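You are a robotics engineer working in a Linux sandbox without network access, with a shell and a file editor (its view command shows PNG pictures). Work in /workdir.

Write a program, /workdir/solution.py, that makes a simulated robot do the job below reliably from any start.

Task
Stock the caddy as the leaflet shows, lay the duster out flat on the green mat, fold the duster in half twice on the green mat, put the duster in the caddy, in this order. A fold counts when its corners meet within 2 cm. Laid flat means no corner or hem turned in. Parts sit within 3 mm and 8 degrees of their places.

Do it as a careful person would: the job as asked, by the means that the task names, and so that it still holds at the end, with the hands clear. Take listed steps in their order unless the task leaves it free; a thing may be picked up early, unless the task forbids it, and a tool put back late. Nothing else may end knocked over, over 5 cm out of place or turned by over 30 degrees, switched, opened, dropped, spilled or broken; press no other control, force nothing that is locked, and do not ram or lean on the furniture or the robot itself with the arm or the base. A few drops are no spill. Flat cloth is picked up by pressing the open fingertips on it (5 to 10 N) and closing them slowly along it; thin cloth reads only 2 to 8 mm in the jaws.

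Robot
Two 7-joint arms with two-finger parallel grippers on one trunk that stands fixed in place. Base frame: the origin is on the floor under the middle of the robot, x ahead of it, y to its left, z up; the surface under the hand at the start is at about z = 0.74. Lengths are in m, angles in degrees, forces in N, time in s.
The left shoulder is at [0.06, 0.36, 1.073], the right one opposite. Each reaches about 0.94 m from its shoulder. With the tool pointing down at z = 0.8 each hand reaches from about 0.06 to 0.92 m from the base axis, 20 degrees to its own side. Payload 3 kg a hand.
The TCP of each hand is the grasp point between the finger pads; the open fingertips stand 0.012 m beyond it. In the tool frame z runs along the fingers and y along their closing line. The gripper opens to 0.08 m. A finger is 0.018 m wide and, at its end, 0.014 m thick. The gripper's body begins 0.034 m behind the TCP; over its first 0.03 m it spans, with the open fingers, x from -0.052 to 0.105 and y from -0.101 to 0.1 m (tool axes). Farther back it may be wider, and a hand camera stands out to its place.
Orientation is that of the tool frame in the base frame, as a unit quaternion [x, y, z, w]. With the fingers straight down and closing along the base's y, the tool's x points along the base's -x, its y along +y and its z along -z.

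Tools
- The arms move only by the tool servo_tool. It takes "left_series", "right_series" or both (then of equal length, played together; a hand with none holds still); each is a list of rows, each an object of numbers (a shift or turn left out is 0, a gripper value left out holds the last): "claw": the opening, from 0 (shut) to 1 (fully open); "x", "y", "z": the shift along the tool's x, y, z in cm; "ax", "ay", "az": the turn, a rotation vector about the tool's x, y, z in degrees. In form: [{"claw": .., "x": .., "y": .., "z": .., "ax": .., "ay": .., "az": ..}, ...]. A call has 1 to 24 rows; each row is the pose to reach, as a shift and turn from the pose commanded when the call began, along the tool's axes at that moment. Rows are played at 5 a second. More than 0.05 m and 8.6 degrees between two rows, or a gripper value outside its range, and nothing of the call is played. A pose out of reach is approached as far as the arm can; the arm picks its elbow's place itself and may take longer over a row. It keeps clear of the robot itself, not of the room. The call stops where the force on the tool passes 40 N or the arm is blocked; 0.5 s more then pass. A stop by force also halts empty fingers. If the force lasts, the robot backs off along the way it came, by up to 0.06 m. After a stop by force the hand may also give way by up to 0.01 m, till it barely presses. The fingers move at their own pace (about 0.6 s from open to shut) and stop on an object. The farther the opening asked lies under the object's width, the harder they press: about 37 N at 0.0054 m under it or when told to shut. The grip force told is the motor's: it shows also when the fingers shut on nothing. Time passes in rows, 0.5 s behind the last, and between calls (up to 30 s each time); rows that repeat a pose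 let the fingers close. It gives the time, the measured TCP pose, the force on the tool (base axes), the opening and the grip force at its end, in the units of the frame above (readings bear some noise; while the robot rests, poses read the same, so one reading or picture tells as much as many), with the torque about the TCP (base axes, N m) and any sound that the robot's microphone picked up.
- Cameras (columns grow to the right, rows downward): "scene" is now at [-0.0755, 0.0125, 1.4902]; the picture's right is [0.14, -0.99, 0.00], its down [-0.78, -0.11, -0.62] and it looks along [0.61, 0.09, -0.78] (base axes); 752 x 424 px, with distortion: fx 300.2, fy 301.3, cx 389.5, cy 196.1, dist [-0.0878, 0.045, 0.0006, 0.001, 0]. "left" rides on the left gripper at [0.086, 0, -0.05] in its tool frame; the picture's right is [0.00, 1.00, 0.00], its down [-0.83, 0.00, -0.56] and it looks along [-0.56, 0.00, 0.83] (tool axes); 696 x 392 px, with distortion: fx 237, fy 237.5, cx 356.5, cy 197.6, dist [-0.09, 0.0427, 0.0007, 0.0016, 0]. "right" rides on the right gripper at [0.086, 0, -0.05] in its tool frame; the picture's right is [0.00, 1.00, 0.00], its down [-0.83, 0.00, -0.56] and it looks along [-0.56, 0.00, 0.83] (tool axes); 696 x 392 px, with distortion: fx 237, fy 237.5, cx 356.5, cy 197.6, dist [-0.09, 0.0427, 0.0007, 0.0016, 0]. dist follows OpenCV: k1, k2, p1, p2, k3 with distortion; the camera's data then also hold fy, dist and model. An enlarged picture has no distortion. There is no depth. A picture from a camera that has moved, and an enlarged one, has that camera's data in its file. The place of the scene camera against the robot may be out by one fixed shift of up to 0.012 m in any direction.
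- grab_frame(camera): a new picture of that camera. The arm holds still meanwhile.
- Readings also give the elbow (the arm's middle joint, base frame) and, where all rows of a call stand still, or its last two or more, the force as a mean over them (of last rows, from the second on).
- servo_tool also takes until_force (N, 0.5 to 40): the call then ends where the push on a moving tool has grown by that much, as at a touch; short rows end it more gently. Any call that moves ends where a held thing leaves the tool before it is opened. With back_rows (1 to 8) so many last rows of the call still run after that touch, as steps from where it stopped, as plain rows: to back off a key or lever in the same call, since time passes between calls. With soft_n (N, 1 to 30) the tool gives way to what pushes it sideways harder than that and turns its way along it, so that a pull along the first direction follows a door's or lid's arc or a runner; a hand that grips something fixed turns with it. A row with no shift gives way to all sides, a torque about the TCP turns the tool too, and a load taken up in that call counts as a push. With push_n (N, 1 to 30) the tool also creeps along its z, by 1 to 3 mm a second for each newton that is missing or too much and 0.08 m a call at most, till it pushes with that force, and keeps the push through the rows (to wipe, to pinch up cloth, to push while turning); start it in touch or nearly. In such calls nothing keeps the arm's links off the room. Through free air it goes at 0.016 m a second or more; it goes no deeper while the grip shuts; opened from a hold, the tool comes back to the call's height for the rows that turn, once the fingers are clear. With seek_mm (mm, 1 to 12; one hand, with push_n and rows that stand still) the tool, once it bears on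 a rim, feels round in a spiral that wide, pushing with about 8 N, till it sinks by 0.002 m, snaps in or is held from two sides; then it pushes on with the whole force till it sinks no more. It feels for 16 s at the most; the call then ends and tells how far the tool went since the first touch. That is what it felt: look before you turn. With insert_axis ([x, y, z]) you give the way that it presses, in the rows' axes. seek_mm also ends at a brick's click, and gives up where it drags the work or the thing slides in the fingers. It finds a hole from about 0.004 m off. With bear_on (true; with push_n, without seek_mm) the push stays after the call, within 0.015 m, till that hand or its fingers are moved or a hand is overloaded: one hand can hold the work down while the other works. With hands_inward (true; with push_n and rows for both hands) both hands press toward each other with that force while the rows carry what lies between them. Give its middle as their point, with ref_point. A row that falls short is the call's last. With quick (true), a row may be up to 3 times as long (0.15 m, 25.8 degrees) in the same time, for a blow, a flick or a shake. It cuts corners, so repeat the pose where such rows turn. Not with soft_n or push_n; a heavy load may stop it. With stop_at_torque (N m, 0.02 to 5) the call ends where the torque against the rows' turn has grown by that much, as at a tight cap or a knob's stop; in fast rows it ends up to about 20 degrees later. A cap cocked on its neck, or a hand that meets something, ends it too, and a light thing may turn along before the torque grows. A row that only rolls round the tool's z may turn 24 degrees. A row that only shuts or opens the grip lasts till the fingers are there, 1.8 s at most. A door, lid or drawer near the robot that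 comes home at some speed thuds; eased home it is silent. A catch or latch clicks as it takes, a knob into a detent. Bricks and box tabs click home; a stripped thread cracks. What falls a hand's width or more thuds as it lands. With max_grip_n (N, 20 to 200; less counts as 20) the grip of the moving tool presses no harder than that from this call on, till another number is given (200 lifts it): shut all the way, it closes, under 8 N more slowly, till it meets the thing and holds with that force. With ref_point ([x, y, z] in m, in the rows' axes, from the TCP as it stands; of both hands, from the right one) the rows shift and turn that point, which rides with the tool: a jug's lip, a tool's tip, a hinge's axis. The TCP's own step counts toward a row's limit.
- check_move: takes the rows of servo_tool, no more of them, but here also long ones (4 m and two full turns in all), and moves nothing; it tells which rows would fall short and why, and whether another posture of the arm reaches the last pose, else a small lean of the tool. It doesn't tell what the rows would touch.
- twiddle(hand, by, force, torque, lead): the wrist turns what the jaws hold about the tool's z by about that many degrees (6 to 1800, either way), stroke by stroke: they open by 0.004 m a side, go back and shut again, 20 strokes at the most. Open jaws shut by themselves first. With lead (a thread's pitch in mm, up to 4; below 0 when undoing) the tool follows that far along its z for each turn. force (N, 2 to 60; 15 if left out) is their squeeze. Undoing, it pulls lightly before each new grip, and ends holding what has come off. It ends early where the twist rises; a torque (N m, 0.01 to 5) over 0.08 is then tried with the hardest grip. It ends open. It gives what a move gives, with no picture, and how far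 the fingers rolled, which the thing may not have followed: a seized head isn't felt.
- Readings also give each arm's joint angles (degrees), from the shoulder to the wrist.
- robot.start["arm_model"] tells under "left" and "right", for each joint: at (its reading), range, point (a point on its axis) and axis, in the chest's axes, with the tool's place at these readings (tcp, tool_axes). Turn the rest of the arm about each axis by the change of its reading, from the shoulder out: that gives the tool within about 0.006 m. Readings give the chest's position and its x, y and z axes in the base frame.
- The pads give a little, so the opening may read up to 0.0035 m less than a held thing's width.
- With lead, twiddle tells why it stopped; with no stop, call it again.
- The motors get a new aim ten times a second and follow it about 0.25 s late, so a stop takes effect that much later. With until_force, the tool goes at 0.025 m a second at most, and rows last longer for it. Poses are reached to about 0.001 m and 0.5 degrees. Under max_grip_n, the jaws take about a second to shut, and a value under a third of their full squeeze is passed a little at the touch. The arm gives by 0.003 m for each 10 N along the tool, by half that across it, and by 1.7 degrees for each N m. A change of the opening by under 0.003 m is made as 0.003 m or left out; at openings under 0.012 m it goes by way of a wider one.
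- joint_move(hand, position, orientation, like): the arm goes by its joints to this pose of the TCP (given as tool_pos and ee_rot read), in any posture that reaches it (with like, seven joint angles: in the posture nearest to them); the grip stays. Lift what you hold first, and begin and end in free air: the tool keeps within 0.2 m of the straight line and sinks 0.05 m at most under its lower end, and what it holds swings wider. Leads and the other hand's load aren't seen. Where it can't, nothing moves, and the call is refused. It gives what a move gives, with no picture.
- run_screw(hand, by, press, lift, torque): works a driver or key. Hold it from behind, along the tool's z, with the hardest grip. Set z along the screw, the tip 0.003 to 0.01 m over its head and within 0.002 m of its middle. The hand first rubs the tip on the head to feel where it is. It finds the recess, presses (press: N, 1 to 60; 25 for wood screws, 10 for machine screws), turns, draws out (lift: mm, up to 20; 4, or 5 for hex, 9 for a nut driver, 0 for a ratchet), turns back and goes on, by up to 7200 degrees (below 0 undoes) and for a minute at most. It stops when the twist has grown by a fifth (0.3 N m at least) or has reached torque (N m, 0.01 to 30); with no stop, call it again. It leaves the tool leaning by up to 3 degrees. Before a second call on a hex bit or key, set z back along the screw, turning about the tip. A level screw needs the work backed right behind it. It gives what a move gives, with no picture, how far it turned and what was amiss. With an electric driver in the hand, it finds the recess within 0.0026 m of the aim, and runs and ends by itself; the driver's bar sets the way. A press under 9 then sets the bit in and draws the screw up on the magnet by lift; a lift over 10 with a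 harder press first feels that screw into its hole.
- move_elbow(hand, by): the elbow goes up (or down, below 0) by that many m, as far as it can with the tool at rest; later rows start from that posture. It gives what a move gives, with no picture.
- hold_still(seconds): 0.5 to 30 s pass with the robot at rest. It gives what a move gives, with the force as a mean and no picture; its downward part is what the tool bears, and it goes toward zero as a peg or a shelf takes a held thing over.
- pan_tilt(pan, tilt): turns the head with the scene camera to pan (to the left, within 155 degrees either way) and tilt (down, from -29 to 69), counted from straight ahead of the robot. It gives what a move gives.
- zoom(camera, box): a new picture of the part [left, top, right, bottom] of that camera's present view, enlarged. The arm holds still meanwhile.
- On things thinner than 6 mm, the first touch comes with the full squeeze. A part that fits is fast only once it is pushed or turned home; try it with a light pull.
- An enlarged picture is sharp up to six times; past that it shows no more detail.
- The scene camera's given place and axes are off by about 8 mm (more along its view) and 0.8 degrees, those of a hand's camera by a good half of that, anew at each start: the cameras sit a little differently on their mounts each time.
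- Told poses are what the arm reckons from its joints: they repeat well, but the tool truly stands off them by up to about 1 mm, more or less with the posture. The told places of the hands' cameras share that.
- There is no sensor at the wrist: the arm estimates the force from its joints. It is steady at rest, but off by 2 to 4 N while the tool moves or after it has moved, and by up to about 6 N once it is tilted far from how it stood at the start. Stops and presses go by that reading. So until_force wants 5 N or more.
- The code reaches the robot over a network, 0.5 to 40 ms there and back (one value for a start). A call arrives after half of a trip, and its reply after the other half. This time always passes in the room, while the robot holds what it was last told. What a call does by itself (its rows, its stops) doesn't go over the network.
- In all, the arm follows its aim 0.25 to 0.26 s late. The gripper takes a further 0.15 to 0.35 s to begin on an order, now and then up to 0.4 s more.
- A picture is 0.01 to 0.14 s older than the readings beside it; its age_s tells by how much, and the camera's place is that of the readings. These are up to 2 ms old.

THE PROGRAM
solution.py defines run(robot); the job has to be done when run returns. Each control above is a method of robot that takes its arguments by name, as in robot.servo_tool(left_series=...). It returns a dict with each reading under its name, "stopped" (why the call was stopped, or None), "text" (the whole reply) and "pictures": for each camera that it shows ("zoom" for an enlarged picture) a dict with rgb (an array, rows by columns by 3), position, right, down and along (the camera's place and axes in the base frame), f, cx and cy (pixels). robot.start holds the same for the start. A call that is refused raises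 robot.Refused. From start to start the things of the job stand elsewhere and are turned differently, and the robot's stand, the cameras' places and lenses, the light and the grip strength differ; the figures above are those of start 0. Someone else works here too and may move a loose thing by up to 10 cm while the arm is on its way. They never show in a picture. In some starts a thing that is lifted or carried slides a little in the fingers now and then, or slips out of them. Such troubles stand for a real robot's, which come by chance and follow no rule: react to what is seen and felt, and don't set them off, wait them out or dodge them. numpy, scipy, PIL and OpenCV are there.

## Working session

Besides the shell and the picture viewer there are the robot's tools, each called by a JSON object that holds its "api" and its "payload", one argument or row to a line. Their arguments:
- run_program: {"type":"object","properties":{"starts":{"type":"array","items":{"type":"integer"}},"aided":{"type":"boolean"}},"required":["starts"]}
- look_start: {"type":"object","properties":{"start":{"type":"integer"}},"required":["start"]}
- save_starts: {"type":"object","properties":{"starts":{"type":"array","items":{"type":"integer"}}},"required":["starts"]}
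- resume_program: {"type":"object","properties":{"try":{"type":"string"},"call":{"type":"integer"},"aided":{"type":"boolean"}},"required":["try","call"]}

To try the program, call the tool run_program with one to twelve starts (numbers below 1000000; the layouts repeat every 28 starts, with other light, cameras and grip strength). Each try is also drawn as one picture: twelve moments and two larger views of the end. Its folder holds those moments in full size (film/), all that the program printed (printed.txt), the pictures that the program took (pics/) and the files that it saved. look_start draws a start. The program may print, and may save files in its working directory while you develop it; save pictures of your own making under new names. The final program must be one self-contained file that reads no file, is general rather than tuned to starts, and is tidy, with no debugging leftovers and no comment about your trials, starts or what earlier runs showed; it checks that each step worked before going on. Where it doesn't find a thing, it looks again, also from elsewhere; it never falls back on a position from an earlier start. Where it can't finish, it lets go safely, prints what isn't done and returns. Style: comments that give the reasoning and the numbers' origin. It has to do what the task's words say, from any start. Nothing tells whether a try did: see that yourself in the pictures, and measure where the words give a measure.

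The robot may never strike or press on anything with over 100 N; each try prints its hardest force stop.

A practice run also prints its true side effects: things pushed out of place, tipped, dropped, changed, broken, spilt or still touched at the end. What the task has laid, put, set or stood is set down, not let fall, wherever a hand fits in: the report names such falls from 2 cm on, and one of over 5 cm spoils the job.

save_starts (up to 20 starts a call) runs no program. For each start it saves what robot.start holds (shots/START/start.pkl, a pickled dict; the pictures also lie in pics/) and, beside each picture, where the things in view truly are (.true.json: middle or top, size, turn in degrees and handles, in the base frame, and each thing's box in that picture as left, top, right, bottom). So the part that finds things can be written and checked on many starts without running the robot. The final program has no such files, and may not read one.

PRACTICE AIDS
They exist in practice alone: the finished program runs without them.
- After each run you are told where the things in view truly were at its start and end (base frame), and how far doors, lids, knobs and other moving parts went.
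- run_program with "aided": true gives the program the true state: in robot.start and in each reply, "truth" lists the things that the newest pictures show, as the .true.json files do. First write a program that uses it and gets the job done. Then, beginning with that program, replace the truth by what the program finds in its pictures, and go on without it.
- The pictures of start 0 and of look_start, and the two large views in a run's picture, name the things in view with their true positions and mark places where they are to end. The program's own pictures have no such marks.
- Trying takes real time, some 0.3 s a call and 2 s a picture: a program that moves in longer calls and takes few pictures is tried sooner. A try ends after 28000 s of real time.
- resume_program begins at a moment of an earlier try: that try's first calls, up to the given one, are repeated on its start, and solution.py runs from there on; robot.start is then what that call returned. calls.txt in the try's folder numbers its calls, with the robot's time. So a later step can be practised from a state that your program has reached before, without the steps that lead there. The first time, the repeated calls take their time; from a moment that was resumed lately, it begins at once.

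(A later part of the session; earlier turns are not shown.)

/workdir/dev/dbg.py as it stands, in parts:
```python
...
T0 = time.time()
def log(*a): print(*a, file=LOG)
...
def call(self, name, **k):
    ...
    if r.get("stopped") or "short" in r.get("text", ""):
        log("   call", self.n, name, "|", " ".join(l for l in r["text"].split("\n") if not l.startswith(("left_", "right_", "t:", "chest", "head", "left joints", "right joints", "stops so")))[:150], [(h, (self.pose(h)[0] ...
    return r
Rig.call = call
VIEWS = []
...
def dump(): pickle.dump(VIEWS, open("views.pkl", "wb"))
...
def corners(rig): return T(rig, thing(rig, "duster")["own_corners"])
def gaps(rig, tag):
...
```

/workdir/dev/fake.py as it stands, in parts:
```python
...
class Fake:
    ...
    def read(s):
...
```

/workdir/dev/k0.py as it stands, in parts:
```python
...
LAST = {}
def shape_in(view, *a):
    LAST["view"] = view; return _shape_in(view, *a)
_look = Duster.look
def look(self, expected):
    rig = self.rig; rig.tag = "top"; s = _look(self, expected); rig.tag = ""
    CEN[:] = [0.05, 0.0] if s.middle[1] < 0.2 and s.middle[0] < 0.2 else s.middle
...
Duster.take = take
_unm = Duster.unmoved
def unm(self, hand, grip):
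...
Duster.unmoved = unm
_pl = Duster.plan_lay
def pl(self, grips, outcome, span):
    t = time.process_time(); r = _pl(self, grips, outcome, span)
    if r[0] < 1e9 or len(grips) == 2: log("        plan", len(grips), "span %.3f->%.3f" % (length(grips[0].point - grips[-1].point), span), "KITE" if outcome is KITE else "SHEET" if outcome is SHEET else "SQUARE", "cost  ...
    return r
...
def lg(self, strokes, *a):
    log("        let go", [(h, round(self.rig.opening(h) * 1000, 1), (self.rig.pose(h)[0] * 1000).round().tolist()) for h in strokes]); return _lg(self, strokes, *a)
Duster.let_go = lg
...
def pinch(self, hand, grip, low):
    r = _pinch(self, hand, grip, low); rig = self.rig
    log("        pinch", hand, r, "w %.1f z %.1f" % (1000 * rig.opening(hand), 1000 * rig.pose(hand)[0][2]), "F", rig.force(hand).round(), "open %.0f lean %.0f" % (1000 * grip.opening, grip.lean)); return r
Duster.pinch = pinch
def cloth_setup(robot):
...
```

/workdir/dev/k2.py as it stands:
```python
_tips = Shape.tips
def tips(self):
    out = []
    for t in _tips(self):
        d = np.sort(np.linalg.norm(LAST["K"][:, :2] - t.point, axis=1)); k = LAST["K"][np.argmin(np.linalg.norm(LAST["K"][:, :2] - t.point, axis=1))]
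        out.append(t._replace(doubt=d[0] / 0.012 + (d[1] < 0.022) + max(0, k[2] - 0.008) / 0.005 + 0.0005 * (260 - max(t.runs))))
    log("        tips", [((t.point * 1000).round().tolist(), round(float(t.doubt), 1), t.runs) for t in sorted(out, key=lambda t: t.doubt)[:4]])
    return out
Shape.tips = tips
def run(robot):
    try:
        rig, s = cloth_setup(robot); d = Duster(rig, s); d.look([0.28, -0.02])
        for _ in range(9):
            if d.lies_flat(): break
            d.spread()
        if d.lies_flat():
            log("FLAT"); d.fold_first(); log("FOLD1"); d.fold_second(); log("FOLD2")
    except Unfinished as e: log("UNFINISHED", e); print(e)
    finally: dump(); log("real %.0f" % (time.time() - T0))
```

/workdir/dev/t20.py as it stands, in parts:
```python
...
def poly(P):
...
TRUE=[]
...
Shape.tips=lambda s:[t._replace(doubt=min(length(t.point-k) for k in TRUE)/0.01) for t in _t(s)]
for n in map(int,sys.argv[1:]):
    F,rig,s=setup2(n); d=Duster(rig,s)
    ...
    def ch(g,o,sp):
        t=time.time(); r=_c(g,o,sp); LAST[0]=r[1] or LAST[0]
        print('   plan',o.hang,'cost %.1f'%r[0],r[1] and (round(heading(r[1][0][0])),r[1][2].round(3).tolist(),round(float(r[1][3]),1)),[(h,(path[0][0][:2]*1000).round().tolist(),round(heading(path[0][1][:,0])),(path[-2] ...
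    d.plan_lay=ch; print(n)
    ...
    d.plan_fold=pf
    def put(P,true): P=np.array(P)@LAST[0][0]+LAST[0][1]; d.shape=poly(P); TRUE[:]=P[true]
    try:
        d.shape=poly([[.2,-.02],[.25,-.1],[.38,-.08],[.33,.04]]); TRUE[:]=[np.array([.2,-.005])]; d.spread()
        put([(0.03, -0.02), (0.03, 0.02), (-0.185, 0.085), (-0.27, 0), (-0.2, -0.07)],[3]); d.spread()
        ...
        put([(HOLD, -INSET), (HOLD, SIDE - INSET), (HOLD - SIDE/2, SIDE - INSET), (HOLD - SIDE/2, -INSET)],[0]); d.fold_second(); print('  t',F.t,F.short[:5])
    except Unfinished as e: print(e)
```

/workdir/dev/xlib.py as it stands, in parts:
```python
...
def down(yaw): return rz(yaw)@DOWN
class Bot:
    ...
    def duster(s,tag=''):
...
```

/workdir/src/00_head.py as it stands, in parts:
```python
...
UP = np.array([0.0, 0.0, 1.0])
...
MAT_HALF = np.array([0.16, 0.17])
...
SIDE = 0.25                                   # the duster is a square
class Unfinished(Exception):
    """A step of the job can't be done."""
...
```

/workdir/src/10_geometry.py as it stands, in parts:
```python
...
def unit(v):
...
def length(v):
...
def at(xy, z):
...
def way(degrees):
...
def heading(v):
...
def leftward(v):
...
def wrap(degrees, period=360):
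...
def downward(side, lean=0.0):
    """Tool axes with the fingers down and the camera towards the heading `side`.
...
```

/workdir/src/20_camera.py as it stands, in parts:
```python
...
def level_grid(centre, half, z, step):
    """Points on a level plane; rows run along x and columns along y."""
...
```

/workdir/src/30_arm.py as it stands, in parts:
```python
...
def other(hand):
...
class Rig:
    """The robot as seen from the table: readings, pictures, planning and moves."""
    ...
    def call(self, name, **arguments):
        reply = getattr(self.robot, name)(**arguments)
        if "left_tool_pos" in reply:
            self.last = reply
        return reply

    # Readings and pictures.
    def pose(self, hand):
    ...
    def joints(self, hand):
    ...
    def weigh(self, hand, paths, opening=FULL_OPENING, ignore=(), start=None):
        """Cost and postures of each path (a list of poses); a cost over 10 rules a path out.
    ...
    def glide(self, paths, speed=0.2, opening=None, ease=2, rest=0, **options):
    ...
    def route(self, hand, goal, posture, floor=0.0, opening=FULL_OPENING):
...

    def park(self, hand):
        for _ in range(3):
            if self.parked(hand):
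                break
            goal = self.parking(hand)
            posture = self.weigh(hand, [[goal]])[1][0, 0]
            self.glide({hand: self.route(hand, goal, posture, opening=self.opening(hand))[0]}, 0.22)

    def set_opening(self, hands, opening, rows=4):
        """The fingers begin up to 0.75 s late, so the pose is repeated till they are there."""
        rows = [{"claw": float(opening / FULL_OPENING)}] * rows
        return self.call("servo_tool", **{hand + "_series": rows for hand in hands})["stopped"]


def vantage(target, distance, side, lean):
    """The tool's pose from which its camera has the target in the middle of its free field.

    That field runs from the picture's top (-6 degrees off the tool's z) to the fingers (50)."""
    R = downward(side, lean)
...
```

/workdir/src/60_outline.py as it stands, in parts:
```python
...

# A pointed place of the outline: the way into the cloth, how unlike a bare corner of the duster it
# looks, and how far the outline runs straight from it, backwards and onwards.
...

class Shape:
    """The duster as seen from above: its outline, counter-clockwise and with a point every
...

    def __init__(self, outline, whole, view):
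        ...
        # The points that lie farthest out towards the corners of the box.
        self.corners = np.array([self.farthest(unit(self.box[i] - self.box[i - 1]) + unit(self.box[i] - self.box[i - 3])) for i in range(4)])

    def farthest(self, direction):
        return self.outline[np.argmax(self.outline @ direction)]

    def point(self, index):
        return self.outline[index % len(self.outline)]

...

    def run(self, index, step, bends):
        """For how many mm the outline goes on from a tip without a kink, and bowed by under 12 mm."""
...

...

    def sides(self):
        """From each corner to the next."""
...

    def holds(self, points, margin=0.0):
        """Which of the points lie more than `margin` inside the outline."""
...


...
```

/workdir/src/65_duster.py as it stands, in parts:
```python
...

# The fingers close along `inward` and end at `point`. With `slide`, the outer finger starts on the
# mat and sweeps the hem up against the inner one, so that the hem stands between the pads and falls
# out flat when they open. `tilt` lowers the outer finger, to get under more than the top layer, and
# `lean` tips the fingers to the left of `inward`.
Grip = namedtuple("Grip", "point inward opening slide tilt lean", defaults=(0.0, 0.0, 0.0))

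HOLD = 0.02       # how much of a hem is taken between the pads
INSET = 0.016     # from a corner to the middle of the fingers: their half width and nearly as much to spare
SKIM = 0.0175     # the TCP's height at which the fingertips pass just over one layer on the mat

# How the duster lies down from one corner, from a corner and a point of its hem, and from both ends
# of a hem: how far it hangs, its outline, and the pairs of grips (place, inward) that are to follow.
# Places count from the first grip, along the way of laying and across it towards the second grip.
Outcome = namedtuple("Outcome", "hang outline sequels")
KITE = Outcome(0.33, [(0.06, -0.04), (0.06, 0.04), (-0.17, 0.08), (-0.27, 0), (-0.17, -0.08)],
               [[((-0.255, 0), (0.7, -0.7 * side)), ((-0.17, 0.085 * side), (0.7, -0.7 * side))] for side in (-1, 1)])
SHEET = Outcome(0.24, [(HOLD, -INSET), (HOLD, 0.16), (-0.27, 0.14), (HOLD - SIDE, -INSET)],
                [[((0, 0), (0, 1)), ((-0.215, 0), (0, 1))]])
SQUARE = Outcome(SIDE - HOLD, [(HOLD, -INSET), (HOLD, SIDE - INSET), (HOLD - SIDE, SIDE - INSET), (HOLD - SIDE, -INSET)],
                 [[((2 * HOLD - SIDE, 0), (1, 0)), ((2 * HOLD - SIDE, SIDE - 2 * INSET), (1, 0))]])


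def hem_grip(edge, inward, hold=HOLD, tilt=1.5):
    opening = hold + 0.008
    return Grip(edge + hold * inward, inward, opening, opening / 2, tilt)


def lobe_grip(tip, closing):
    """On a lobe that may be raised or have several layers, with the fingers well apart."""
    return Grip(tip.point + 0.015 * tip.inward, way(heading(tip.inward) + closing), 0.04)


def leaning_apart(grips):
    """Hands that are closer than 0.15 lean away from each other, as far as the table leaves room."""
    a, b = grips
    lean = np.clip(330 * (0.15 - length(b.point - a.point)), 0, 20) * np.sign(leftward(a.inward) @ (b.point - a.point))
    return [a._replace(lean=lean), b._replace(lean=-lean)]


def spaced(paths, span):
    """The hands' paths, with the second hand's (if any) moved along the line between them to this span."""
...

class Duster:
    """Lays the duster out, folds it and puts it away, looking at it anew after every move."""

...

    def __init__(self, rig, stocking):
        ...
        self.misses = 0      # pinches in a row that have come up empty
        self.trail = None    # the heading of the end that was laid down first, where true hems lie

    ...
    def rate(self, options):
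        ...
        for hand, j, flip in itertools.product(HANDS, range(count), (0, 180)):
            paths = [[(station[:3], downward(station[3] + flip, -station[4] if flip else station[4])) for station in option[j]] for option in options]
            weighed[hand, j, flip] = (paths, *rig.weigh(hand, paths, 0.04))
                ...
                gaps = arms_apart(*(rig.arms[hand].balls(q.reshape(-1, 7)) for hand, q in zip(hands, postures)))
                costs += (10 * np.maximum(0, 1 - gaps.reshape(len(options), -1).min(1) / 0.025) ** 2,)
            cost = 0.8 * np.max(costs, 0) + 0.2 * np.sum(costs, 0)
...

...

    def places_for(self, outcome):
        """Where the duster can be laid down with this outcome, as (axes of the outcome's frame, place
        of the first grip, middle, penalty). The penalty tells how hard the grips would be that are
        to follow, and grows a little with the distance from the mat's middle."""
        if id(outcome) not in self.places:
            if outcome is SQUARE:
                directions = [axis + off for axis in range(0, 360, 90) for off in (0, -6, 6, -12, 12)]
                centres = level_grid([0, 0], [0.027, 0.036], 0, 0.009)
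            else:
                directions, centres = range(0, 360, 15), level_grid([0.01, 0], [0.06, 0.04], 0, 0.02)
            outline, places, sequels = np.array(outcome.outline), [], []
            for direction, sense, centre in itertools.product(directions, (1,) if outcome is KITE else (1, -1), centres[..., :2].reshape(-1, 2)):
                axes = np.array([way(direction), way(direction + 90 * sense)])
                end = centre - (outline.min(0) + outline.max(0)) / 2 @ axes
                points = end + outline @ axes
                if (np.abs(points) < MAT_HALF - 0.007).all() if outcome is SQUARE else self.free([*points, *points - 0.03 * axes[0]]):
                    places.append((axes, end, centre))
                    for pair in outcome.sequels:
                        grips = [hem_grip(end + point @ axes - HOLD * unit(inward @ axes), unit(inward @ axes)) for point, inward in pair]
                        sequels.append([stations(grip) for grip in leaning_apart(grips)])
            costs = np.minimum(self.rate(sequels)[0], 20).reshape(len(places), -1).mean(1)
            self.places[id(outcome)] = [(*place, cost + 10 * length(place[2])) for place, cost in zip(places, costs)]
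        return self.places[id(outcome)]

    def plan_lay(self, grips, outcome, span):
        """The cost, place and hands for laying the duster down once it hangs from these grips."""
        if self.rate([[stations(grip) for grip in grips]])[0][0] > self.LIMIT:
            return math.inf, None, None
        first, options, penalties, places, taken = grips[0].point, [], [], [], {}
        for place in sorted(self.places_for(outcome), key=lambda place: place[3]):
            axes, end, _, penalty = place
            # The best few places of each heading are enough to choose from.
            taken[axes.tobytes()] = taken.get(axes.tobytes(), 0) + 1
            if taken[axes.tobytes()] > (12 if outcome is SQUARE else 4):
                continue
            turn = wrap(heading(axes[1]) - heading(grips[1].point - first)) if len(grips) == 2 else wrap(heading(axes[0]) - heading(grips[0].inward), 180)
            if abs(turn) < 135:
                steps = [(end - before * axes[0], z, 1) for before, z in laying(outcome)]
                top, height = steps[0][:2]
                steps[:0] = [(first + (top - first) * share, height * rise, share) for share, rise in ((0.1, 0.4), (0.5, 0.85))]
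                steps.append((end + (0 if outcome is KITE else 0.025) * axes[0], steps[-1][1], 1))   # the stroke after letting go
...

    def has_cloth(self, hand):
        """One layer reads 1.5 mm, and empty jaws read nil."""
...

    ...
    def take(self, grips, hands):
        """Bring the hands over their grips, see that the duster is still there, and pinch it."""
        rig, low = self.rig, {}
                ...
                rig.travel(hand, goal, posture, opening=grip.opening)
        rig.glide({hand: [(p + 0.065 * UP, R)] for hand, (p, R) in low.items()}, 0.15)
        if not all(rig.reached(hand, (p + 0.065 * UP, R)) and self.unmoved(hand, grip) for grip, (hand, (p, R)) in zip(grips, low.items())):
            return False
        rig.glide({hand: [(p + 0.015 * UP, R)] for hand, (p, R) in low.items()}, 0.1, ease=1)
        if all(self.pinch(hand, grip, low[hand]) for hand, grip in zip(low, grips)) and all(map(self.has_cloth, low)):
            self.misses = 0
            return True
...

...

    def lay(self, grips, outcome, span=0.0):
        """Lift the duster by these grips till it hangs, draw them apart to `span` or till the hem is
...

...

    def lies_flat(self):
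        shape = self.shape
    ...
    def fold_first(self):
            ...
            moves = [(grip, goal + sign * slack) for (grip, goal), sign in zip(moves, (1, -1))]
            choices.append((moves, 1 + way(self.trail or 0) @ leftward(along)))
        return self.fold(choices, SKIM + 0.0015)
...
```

View /workdir/view/m.png

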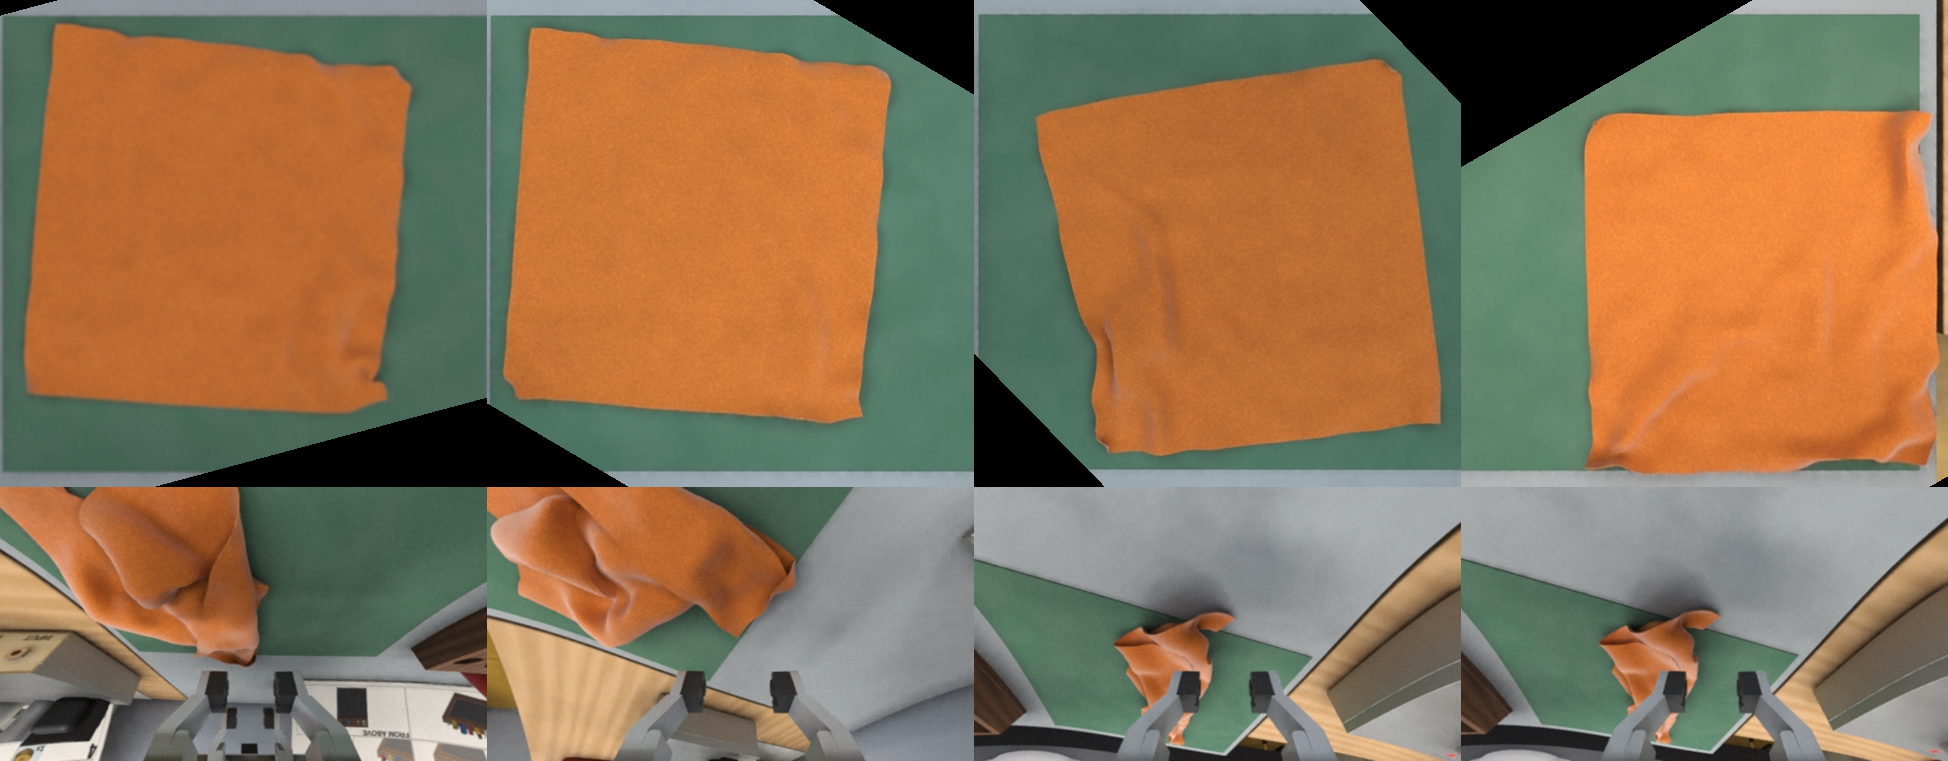

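```bash
cd /workdir && python3 - <<'E'
s=open('src/60_outline.py').read()
s=s.replace(s[s.index("# A pointed place of the outline"):s.index("class Shape:")],'''# A pointed place of the outline, the way from it into the cloth, and the chance that it is a corner.
Tip = namedtuple("Tip", "point inward chance")


''')
s=s.replace(s[s.index("    def run(self, index, step, bends):"):s.index("    def sides(self):")],'''    def signs(self, index, held):
        """What speaks for a corner of the duster at this point of the outline."""
        point = self.point(index)
        trailing = lately_held = 0.0
        if held is not None:
            chord = held[-1] - held[0]
            share = np.clip((self.outline - held[0]) @ chord / (chord @ chord + 1e-9), 0, 1)
            depths = np.linalg.norm(self.outline - held[0] - share[:, None] * chord, axis=1)
            trailing = math.exp((depths[index] - depths.max()) / 0.025)
            lately_held = math.exp(-np.linalg.norm(held - point, axis=1).min() / 0.04)
        far = np.clip((np.linalg.norm(self.outline - point, axis=1).max() - 0.28) / 0.05, 0, 1)
        square = math.exp(-sum(((self.bends(reach)[index] - 88) / 30) ** 2 for reach in (8, 25)) / 2)
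        return np.array([1, trailing, lately_held, far, square])

    def tips(self, held):
        bends, tips = self.bends(12), []
        for index in np.flatnonzero((bends > 35) & (bends == ndimage.maximum_filter1d(bends, 25, mode="wrap"))):
            inward = leftward(unit(self.point(index + 22) - self.point(index - 22)))
            tips.append(Tip(self.point(index), inward, 1 / (1 + math.exp(-self.signs(index, held) @ [-2.2, 3.2, 3.0, 1.5, 1.5]))))
        return tips

''')
s=s.replace(s[s.index("    def holds(self, points"):s.index("def shape_in(")],"\n").replace("self.corners\n\n\n\n","self.corners\n\n\n")
open('src/60_outline.py','w').write(s)

s=open('src/65_duster.py').read()
s=s.replace(s[s.index("# The fingers close along"):s.index("class Duster:")],'''# The fingers close along `inward` and end at `point`. With `slide`, the outer finger starts on the
# mat and sweeps the hem up against the inner one, so that the hem stands between the pads and falls
# out flat when they open. `tilt` lowers the outer finger, so that it gets under the hem.
Grip = namedtuple("Grip", "point inward opening slide tilt", defaults=(0.0, 0.0))

HOLD = 0.02       # how much of a hem is taken between the pads
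INSET = 0.016     # from a corner to the middle of the fingers: their half width and nearly as much to spare
SKIM = 0.0175     # the TCP's height at which the fingertips pass just over one layer on the mat
HEM_SPAN = SIDE - 2 * INSET
DIAGONAL_SPAN = math.sqrt(2) * HEM_SPAN

# How the duster lies down from one corner, from opposite ones and from both ends of a hem: how far
# it hangs, how far apart the hands are, its outline, and the pairs of grips (place, inward) that may
# follow. Places count from between the hands, along the way of laying and across it.
Outcome = namedtuple("Outcome", "hang span outline sequels")
KITE = Outcome(0.33, 0.0, [(0.03, -0.02), (0.03, 0.02), (-0.2, 0.08), (-0.33, 0), (-0.2, -0.08)],
               [[((0, 0), (-1, 0)), ((-DIAGONAL_SPAN, 0), (1, 0))]])
TRIANGLE = Outcome(0.19, DIAGONAL_SPAN, [(0.015, -0.18), (0.015, 0.18), (-0.19, 0.03), (-0.19, -0.03)],
                   [[((0, side * DIAGONAL_SPAN / 2), (0, -side)), ((-DIAGONAL_SPAN / 2, 0), (1, 0))] for side in (-1, 1)])
SQUARE = Outcome(SIDE - HOLD, HEM_SPAN, [(x, y) for x in (HOLD, HOLD - SIDE) for y in (-SIDE / 2, SIDE / 2)],
                 [[((2 * HOLD - SIDE, side * HEM_SPAN / 2), (1, 0)) for side in (-1, 1)]])


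def hem_grip(edge, inward, hold=HOLD, tilt=1.5):
    opening = hold + 0.008
    return Grip(edge + hold * inward, inward, opening, opening / 2, tilt)


def tip_grips(tip, extra):
    """Ways of taking a tip, the best first: from the front, from half the side, and across it."""
    point = tip.point + (math.sqrt(2) * INSET + extra) * tip.inward
    grips = [hem_grip(point - hold * inward, inward, hold) for hold, inward in
             ((math.sqrt(2) * INSET + extra, tip.inward), *((HOLD + extra, way(heading(tip.inward) + off)) for off in (-45, 45)))]
    return grips + [Grip(point, leftward(tip.inward), 0.036)]


def closer(paths, slack):
    """The paths of two hands, brought nearer to each other by `slack`; that of one hand as it is."""
    if len(paths) == 1:
        return paths
    return {hand: [(p + slack / 2 * unit(q - p), R) for (p, R), (q, _) in zip(paths[hand], paths[other(hand)])] for hand in paths}


def stations(grip, points=()):
    """Waypoints (x, y, z, heading of the camera's side) that begin where the fingers come down."""
    points = [(grip.point - grip.slide * grip.inward, SKIM, 0), *points]
    return [(*xy, z, heading(grip.inward) + 90 + turn) for xy, z, turn in points]


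def laying(outcome, widest):
    """The hands' way from on high to the stroke after letting go: (distance before the end, height, span).

    They come down a little less steeply than the cloth is paid out, which drags its far end by some
    0.05 and so pulls it straight. The stroke follows the fingers' closing line."""
    hang, span = outcome.hang, outcome.span
    top, low = max(hang + 0.045, 0.31), SKIM if outcome is SQUARE else SKIM + 0.003
    return [(hang + 0.05, top, widest), (hang + 0.05, hang + 0.03, span), (hang + 0.01, hang, span), (0.045, low + 0.018, span),
            (0.02, low, span), (0, low, span), (0, low, span + 0.04) if outcome is TRIANGLE else (-0.025, low, span)]


''')
s=s.replace('''        self.trail = None    # the heading of the end that was laid down first, where true hems lie''','''        self.held = None     # where the hands let go of it last''')
s=s.replace("downward(station[3] + flip, -station[4] if flip else station[4])","downward(station[3] + flip)")
s=s.replace("costs += (10 * np.maximum(0, 1 - gaps.reshape(len(options), -1).min(1) / 0.025) ** 2,)","costs += (10 * np.maximum(0, 1.6 - gaps.reshape(len(options), -1).min(1) / 0.03) ** 2,)")
s=s.replace(s[s.index("    def places_for(self, outcome):"):s.index("    def has_cloth(self, hand):")],'''    def places_for(self, outcome):
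        """Where the duster can be laid down with this outcome, as (heading, end of the hands' way,
        middle, penalty), the best few for each heading. The penalty tells how hard the grips would be
        that are to follow, and grows a little with the distance from the mat's middle."""
        if outcome.hang not in self.places:
            if outcome is SQUARE:
                directions = [axis + off for axis in range(0, 360, 90) for off in (0, -6, 6, -12, 12)]
                centres = level_grid([0, 0], [0.027, 0.036], 0, 0.009)
            else:
                directions, centres = range(0, 360, 15), level_grid([0.02, 0], [0.08, 0.06], 0, 0.02)
            outline, places, sequels = np.array(outcome.outline), [], []
            for direction, centre in itertools.product(directions, centres[..., :2].reshape(-1, 2)):
                axes = np.array([way(direction), way(direction + 90)])
                end = centre - (outline.min(0) + outline.max(0)) / 2 @ axes
                points = end + outline @ axes
                if (np.abs(points) < MAT_HALF - 0.007).all() if outcome is SQUARE else self.free([*points, *points - 0.04 * axes[0]]):
                    places.append((direction, end, centre))
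                    sequels += [[stations(Grip(end + point @ axes, inward @ axes, 0)) for point, inward in pair] for pair in outcome.sequels]
            costs = np.minimum(self.rate(sequels)[0], 20).reshape(len(places), -1)
            places = [(*place, (cost.min() + cost.mean()) / 2 + 10 * length(place[2])) for place, cost in zip(places, costs)]
            self.places[outcome.hang] = [place for _, group in itertools.groupby(places, lambda place: place[0])
                                         for place in sorted(group, key=lambda place: place[3])[:12 if outcome is SQUARE else 5]]
        return self.places[outcome.hang]

    def plan_lay(self, grips, outcome, widest):
        """The cost, place and hands for laying the duster down once it hangs from these grips."""
        middle, chord = np.mean([grip.point for grip in grips], 0), grips[-1].point - grips[0].point
        # On the way up the hands turn, so that the cloth leaves them without a twist: their closing
        # line comes to lie along a diagonal, but across a hem.
        if outcome is KITE:
            across, twists = heading(grips[0].inward) + 90, [0]
        elif outcome is TRIANGLE:
            across, twists = heading(chord), [wrap(heading(chord) - heading(grip.inward), 180) for grip in grips]
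        else:
            inward = leftward(chord) * np.sign(leftward(chord) @ (grips[0].inward + grips[1].inward))
            across, twists = heading(chord), [wrap(heading(inward) - heading(grip.inward), 180) for grip in grips]
        options, penalties, places = [], [], []
        for place, half_turn in itertools.product(self.places_for(outcome), (90, -90)):
            direction, end, _, penalty = place
            turn = wrap(direction + half_turn - across)
            if abs(turn) < 135:
                steps = [(end - before * way(direction), z, span, 1) for before, z, span in laying(outcome, widest)]
                top, height = steps[0][:2]
                steps[:0] = [(middle + (top - middle) * share, height * rise, length(chord), share) for share, rise in ((0.1, 0.4), (0.5, 0.85), (1, 1))]
                options.append([stations(grip, [(xy + side * span / 2 * way(across + share * turn), z, share * (turn + twist))
                                                for xy, z, span, share in steps]) for grip, twist, side in zip(grips, twists, (-1, 1))])
                penalties.append(penalty + 0.005 * abs(turn))
                places.append(place)
        costs, picks = self.rate(options)
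        i = np.argmin(costs + penalties + 100 * (costs > self.LIMIT))
        return costs[i], places[i], picks[i]

    # Pinching and letting go.

''')
s=s.replace('''        """Bring the hands over their grips, see that the duster is still there, and pinch it."""''','''        """Bring the hands over their grips and pinch the duster. If it has been moved, they stay empty."""''')
s=s.replace(s[s.index("        rig.glide({hand: [(p + 0.065 * UP, R)]"):s.index("        if all(self.pinch(")],'''        rig.glide({hand: [(p + 0.065 * UP, R)] for hand, (p, R) in low.items()}, 0.15)
        if not all(rig.reached(hand, (p + 0.065 * UP, R)) for hand, (p, R) in low.items()):
            self.misses += 1
            return False
        rig.glide({hand: [(p + 0.015 * UP, R)] for hand, (p, R) in low.items()}, 0.1, ease=1)
''')
s=s.replace(s[s.index("    def lay(self, grips"):s.index("    def lies_flat(self):")],'''    def lay(self, choices, outcome, widest=0.0):
        """Lift the duster by the first of these sets of grips that comes easily, draw them apart
        till it is taut, and lay it down in one drawn-out move. False if the arms can't do that."""
        rig = self.rig
        costs = self.rate([[stations(grip) for grip in grips] for grips in choices])[0]
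        best = np.argmin(costs + 0.5 * np.arange(len(costs)) + 100 * (costs > self.LIMIT))
        if costs[best] > self.LIMIT:
            return False
        cost, place, hands = self.plan_lay(choices[best], outcome, widest)
        if cost > self.LIMIT:
            return False
        if not self.take(choices[best], hands):
            self.look(self.shape.middle)
            return True

        def stretch(first, last, slack=0.0):
            return closer({hand: path[first:last] for hand, path, _ in hands}, slack)

        rig.glide(stretch(1, 4), 0.15, ease=4, rest=4)
        slack = 0.0
        if len(hands) == 2:
            rig.glide(stretch(4, 5), 0.012, ease=1, until_force=5)
            slack = max(0.0, outcome.span - length(rig.pose("left")[0] - rig.pose("right")[0]))
        rig.glide(stretch(5, -1, slack), 0.11, ease=3)
        self.held = np.array([rig.pose(hand)[0][:2] for hand, _, _ in hands])
        self.let_go(stretch(-1, None, slack))
        self.look(place[2])
        return True

    def lay_by_hem(self):
        """Lay a duster that lies nearly open down anew, from its soundest hem."""
        shape, choices = self.shape, []
        sides, short = shape.sides(), np.linalg.norm(shape.corners - shape.box, axis=1)
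        for k in range(4):
            along, middle = unit(sides[k]), shape.corners[k] + sides[k] / 2
            doubt = abs(length(sides[k]) - SIDE) + short[k] + short[k - 3]
            if self.held is not None:
                doubt += 0.03 * (length(middle - self.held.mean(0)) < 0.2)
            edges = [shape.nearest(shape.corners[i] + sign * INSET * along) for i, sign in ((k, 1), (k - 3, -1))]
            choices.append((doubt, k, [hem_grip(edge, leftward(along), HOLD + 0.004 * min(self.misses, 3)) for edge in edges]))
        return any(self.lay([grips], SQUARE, HEM_SPAN + 0.002) for _, _, grips in sorted(choices))

    def spread(self):
        """One move towards laying the duster flat.

        However it is held, its lowest point is a corner, and that is laid down first. Hung from a
        corner it lies down as a kite; drawn taut between the kite's ends, as a triangle; and drawn
        taut between the triangle's apex and one of its ends, which are the ends of a hem, as a square."""
        if self.shape.area > 0.75 * SIDE ** 2 and self.misses < 4 and self.lay_by_hem():
            return
        tips, extra = self.shape.tips(self.held), 0.005 * (self.misses % 3)
        moves = [(0.1 * (0.5 + tip.chance), [tip], KITE) for tip in tips]
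        for a, b in itertools.combinations(tips, 2):
            apart = length(a.point - b.point)
            if apart > SIDE + 0.015:
                moves.append((0.25 * (a.chance * b.chance + max(a.chance, b.chance)), [a, b], TRIANGLE))
            elif apart > 0.16:
                moves.append((a.chance * b.chance * min(1, (apart / 0.21) ** 2), [a, b], SQUARE))
        moves.sort(key=lambda move: -move[0])
        for _, chosen, outcome in moves[self.misses // 3:]:
            ways = sorted(itertools.product(range(4), repeat=len(chosen)), key=sum)
            grips = [tip_grips(tip, extra) for tip in chosen]
            if self.lay([[options[i] for options, i in zip(grips, picked)] for picked in ways], outcome, 0.0 if outcome is KITE else DIAGONAL_SPAN + 0.015):
                return
        raise Unfinished("the duster lies out of reach")

''')
s=s.replace("choices.append((moves, 1 + way(self.trail or 0) @ leftward(along)))","choices.append((moves, 0 if self.held is None else 2 - 8 * length(corners[k] + sides[k] / 2 - self.held.mean(0))))")
open('src/65_duster.py','w').write(s)
s=open('src/60_outline.py').read()
s=s.replace('''    def point(self, index):''','''    def nearest(self, point):
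        return self.outline[np.argmin(np.linalg.norm(self.outline - point, axis=1))]

    def point(self, index):''')
open('src/60_outline.py','w').write(s)

s=open('src/30_arm.py').read()
s=s.replace(s[s.index("    def park(self, hand):"):s.index("    def set_opening(")],'''    def park(self, hand):
        goal = self.parking(hand)
        for attempt in range(3):
            if self.parked(hand):
                break
            if attempt:
                # The robot stalls an arm that is too near the other one, till the hands part.
                (p, R), (q, S) = self.pose(hand), self.pose(other(hand))
                away = at(0.04 * unit((p - q)[:2]), 0.02)
                self.glide({hand: [(p + away, R)], other(hand): [(q + away * [-1, -1, 1], S)]}, 0.1)
            posture = self.weigh(hand, [[goal]])[1][0, 0]
            self.glide({hand: self.route(hand, goal, posture, opening=self.opening(hand))[0]}, 0.22)
            if self.parked(hand) and np.abs(self.joints(hand) - posture).max() > 1:
                # The elbow wanders from move to move; out here it can be set upright again.
                self.call("joint_move", hand=hand, position=self.last[hand + "_tool_pos"], orientation=self.last[hand + "_ee_rot"],
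                          like=np.degrees(posture).tolist())

''')
s=s.replace('''        reply = getattr(self.robot, name)(**arguments)
''','''        try:
            reply = getattr(self.robot, name)(**arguments)
        except self.robot.Refused as refusal:
            return {"stopped": "refused: %s" % refusal}
''')
open('src/30_arm.py','w').write(s)

s=open('dev/k0.py').read()
s=s.replace(s[s.index("_unm = Duster.unmoved"):s.index("_pl = Duster.plan_lay")],"")
s=s.replace('''"KITE" if outcome is KITE else "SHEET" if outcome is SHEET else "SQUARE"''','''"KITE" if outcome is KITE else "TRI" if outcome is TRIANGLE else "SQUARE"''')
s=s.replace("r[1] and (round(heading(r[1][0][0])),","r[1] and (r[1][0],")
s=s.replace('''"open %.0f lean %.0f" % (1000 * grip.opening, grip.lean)''','''"open %.0f" % (1000 * grip.opening)''')
s=s.replace('''log("        let go", [(h,''','''log("        let go", "span %.3f" % length(self.rig.pose("left")[0] - self.rig.pose("right")[0]) if len(strokes) == 2 else "", [(h,''')
s=s.replace('''    rig = self.rig; rig.tag = "top"; s = _look(self, expected); rig.tag = ""''','''    rig = self.rig; rig.tag = "top"; s = _look(self, expected); rig.tag = ""; VIEWS[-1]["held"] = self.held''')
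open('dev/k0.py','w').write(s)
open('dev/k2.py','w').write('''_tips = Shape.tips
def tips(self, held):
    out = _tips(self, held); K = LAST["K"]
    if K is not None: log("        tips", [((t.point * 1000).round().astype(int).tolist(), round(float(t.chance), 2), "c%d:%d" % (np.argmin(np.linalg.norm(K[:, :2] - t.point, axis=1)), 1000 * np.linalg.norm(K[:, :2] - t.point, axis=1).min())) for t in sorted(out, key=lambda t: -t.chance)[:5]])
    return out
Shape.tips = tips
_c3 = Rig.call
def c3(self, name, **k):
    if name == "joint_move": q0 = self.last[k["hand"] + "_joint angles"]
    r = _c3(self, name, **k)
    if name == "joint_move": log("        joint_move", k["hand"], q0, "->", self.last[k["hand"] + "_joint angles"], r.get("stopped"))
    return r
Rig.call = c3
def run(robot):
    try:
        rig, s = cloth_setup(robot); d = Duster(rig, s); d.look([0.28, -0.02])
        for _ in range(9):
            if d.lies_flat(): break
            d.spread()
        if d.lies_flat():
            log("FLAT"); d.fold_first(); log("FOLD1"); d.fold_second(); log("FOLD2")
    except Unfinished as e: log("UNFINISHED", e); print(e)
    finally: dump(); log("real %.0f" % (time.time() - T0))
''')
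s=open('dev/dbg.py').read()
s=s.replace('''" ".join(l for l in r["text"].split("\\n")''','''" ".join(l for l in r.get("text", r["stopped"]).split("\\n")''')
open('dev/dbg.py','w').write(s)
s=open('dev/t20.py').read()
s=s.replace(s[s.index("TRUE=[]"):s.index("for n in map")],"")
s=s.replace("(round(heading(r[1][0][0])),","(r[1][0],")
s=s.replace("def put(P,true): P=np.array(P)@LAST[0][0]+LAST[0][1]; d.shape=poly(P); TRUE[:]=P[true]","def put(P): P=np.array(P)@np.array([way(LAST[0][0]),way(LAST[0][0]+90)])+LAST[0][1]; d.shape=poly(P)")
s=s.replace(s[s.index("        d.shape=poly([[.2"):s.index("    except Unf")],'''        SQ=np.array(SQUARE.outline)[[0,1,3,2]]
        d.shape=poly([[.2,-.02],[.25,-.1],[.38,-.08],[.33,.04]]); d.spread()
        put([(0.023, 0), (-0.1,0.03),(-0.25, 0.07), (-0.325, 0), (-0.26, -0.06)]); d.spread()
        put([(0,-.175),(0,.175),(-.175,0)]); d.spread()
        put(SQ); d.spread(); put(SQ); print('  sq',d.lies_flat()); d.fold_first()
        put(np.maximum(SQ,[HOLD-SIDE/2,-1])); d.fold_second(); print('  t',F.t,F.short[:5])
''')
open('dev/t20.py','w').write(s)
s=open('dev/fake.py').read()
s+='''    def joint_move(s, hand, position, orientation, like): s.q[hand] = np.radians(like)[None]; return s.read()
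'''
open('dev/fake.py','w').write(s)
E
./mk.sh dev/dbg.py dev/k0.py dev/k2.py; python3 dev/t20.py 0 14 23 4 2>&1 | cut -c1-200
```

```text
0
   plan 0.33 cost 0.0 (150, [0.0, 0.0], 0.0) [('right', [208.0, -22.0], -108, [-130.0, 75.0])] 2.7s
   plan 0.19 cost 0.0 (60, [0.0, -0.02], 0.3) [('left', [-143.0, 83.0], 63, [-90.0, 133.0]), ('right', [145.0, -84.0], -120, [177.0, -21.0])] 5.8s
   plan 0.23 cost 2.1 (168, [0.0, -0.009], 0.5) [('right', [-40.0, -89.0], 151, [-125.0, -94.0]), ('left', [187.0, -31.0], 85, [-80.0, 119.0])] 6.0s
   plan 0.23 cost 5.9 (168, [0.0, -0.009], 0.5) [('right', [94.0, -141.0], -102, [-125.0, -94.0]), ('left', [139.0, 73.0], 78, [-80.0, 119.0])] 5.0s
  sq True
   fold cost 5.5 [('right', [93.0, -140.0], -102, [-125.0, -94.0]), ('left', [139.0, 73.0], 78, [-80.0, 119.0])]
   fold cost 0.2 [('left', [-37.0, 119.0], -12, [-82.0, -96.0])]
  t 198.099999999998 []
14
   plan 0.33 cost 0.0 (330, [0.04, 0.0], 0.4) [('left', [208.0, -22.0], -108, [170.0, -75.0])] 2.8s
   plan 0.19 cost 0.3 (60, [0.0, -0.02], 5.1) [('right', [183.0, -83.0], -117, [177.0, -21.0]), ('left', [-105.0, 84.0], 60, [-90.0, 133.0])] 5.6s
   plan 0.23 cost 2.3 (168, [0.0, 0.009], 0.1) [('right', [-40.0, -89.0], -29, [-125.0, -76.0]), ('left', [-103.0, 137.0], -141, [-80.0, 137.0])] 6.1s
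   plan 0.23 cost 3.3 (168, [0.0, 0.009], 0.1) [('right', [94.0, -123.0], -102, [-125.0, -76.0]), ('left', [139.0, 91.0], -102, [-80.0, 137.0])] 4.9s
  sq True
   fold cost 3.0 [('right', [93.0, -122.0], -102, [-125.0, -76.0]), ('left', [139.0, 91.0], -102, [-80.0, 137.0])]
   fold cost 0.4 [('right', [-37.0, 137.0], 168, [-82.0, -78.0])]
  t 218.3999999999972 [(56.8, 'left', 0.01), (57.7, 'left', 0.006), (57.9, 'left', 0.01), (58.8, 'left', 0.006), (59.0, 'left', 0.01)]
23
   plan 0.33 cost 0.0 (45, [0.0, 0.0], 0.2) [('left', [208.0, -22.0], -108, [106.0, 106.0])] 2.9s
   plan 0.19 cost 5.3 (180, [0.04, 0.04], 1.8) [('left', [117.0, 116.0], 138, [-48.0, 194.0]), ('right', [-118.0, -118.0], -45, [-47.0, -114.0])] 5.8s
   plan 0.23 cost 7.2 (180, [0.027, 0.018], 0.3) [('right', [120.0, 40.0], -89, [-78.0, -91.0]), ('left', [-33.0, 207.0], 160, [-78.0, 127.0])] 6.6s
   plan 0.23 cost 7.5 (180, [0.027, 0.018], 0.3) [('left', [120.0, 40.0], -89, [-78.0, 127.0]), ('right', [-44.0, -128.0], 159, [-78.0, -91.0])] 5.6s
   plan 0.19 cost 5.3 (180, [0.04, 0.04], 1.8) [('left', [-33.0, 207.0], 160, [-48.0, 194.0]), ('right', [-44.0, -128.0], 159, [-47.0, -114.0])] 4.0s
   plan 0.23 cost 7.1 (180, [0.027, 0.018], 0.3) [('left', [-62.0, 149.0], -90, [-78.0, 127.0]), ('right', [-62.0, -69.0], -90, [-78.0, -91.0])] 5.0s
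   plan 0.23 cost 8.6 (180, [0.027, 0.018], 0.3) [('left', [-51.0, -79.0], 180, [-78.0, 127.0]), ('right', [166.0, -79.0], 0, [-78.0, -91.0])] 4.7s
   plan 0.23 cost 7.1 (180, [0.027, 0.018], 0.3) [('left', [166.0, 162.0], -178, [-78.0, 127.0]), ('right', [177.0, -80.0], -136, [-78.0, -91.0])] 5.1s
   plan 0.23 cost 7.4 (180, [0.027, 0.018], 0.3) [('left', [-65.0, -69.0], 90, [-78.0, 127.0]), ('right', [177.0, -80.0], 44, [-78.0, -91.0])] 4.3s
   plan 0.23 cost 7.2 (180, [0.027, 0.018], 0.3) [('left', [-65.0, 149.0], 89, [-78.0, 127.0]), ('right', [-62.0, -80.0], -45, [-78.0, -91.0])] 4.4s
   plan 0.19 cost 5.3 (180, [0.04, 0.04], 1.8) [('left', [166.0, 162.0], -178, [-48.0, 194.0]), ('right', [-62.0, -80.0], -45, [-47.0, -114.0])] 3.3s
  sq False
   fold cost 9.5 [('right', [176.0, -69.0], -90, [-47.0, -69.0]), ('left', [176.0, 149.0], 90, [-47.0, 149.0])]
   fold cost 7.3 [('left', [-5.0, 157.0], 0, [-5.0, -62.0])]
  t 167.09999999999926 []
4
   plan 0.33 cost 0.0 (150, [0.0, 0.0], 0.0) [('right', [208.0, -22.0], -108, [-130.0, 75.0])] 2.4s
   plan 0.19 cost 0.0 (60, [0.0, -0.02], 5.2) [('left', [-143.0, 83.0], 63, [-90.0, 133.0]), ('right', [145.0, -84.0], -120, [177.0, -21.0])] 4.8s
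   plan 0.23 cost 9.6 (258, [0.0, 0.0], 0.2) [('right', [-40.0, -89.0], 151, [85.0, -125.0]), ('left', [-103.0, 137.0], 39, [-128.0, -80.0])] 4.9s
   plan 0.19 cost 0.2 (60, [0.0, -0.02], 5.2) [('right', [187.0, -31.0], -95, [177.0, -21.0]), ('left', [-103.0, 137.0], 39, [-90.0, 133.0])] 3.6s
   plan 0.23 cost 9.5 (258, [0.0, 0.0], 0.2) [('left', [-163.0, -84.0], 150, [-128.0, -80.0]), ('right', [26.0, -193.0], 150, [85.0, -125.0])] 4.0s
   plan 0.23 cost 9.6 (258, [0.0, 0.0], 0.2) [('right', [145.0, 13.0], 150, [85.0, -125.0]), ('left', [-44.0, 122.0], 150, [-128.0, -80.0])] 4.2s
   plan 0.23 cost 9.5 (258, [0.0, 0.0], 0.2) [('right', [24.0, -196.0], 152, [85.0, -125.0]), ('left', [-172.0, -79.0], 104, [-128.0, -80.0])] 4.0s
   plan 0.23 cost 9.6 (258, [0.0, 0.0], 0.2) [('right', [154.0, 8.0], 104, [85.0, -125.0]), ('left', [-53.0, 128.0], -165, [-128.0, -80.0])] 4.1s
   plan 0.19 cost 0.7 (60, [0.0, -0.02], 5.2) [('right', [24.0, -196.0], 152, [177.0, -21.0]), ('left', [-53.0, 128.0], 15, [-90.0, 133.0])] 3.3s
  sq False
   fold cost 0.8 [('left', [-162.0, -83.0], 150, [-51.0, 110.0]), ('right', [26.0, -192.0], 150, [138.0, 1.0])]
   fold cost 0.0 [('right', [-79.0, 78.0], -120, [111.0, -32.0])]
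  t 197.399999999998 []
```

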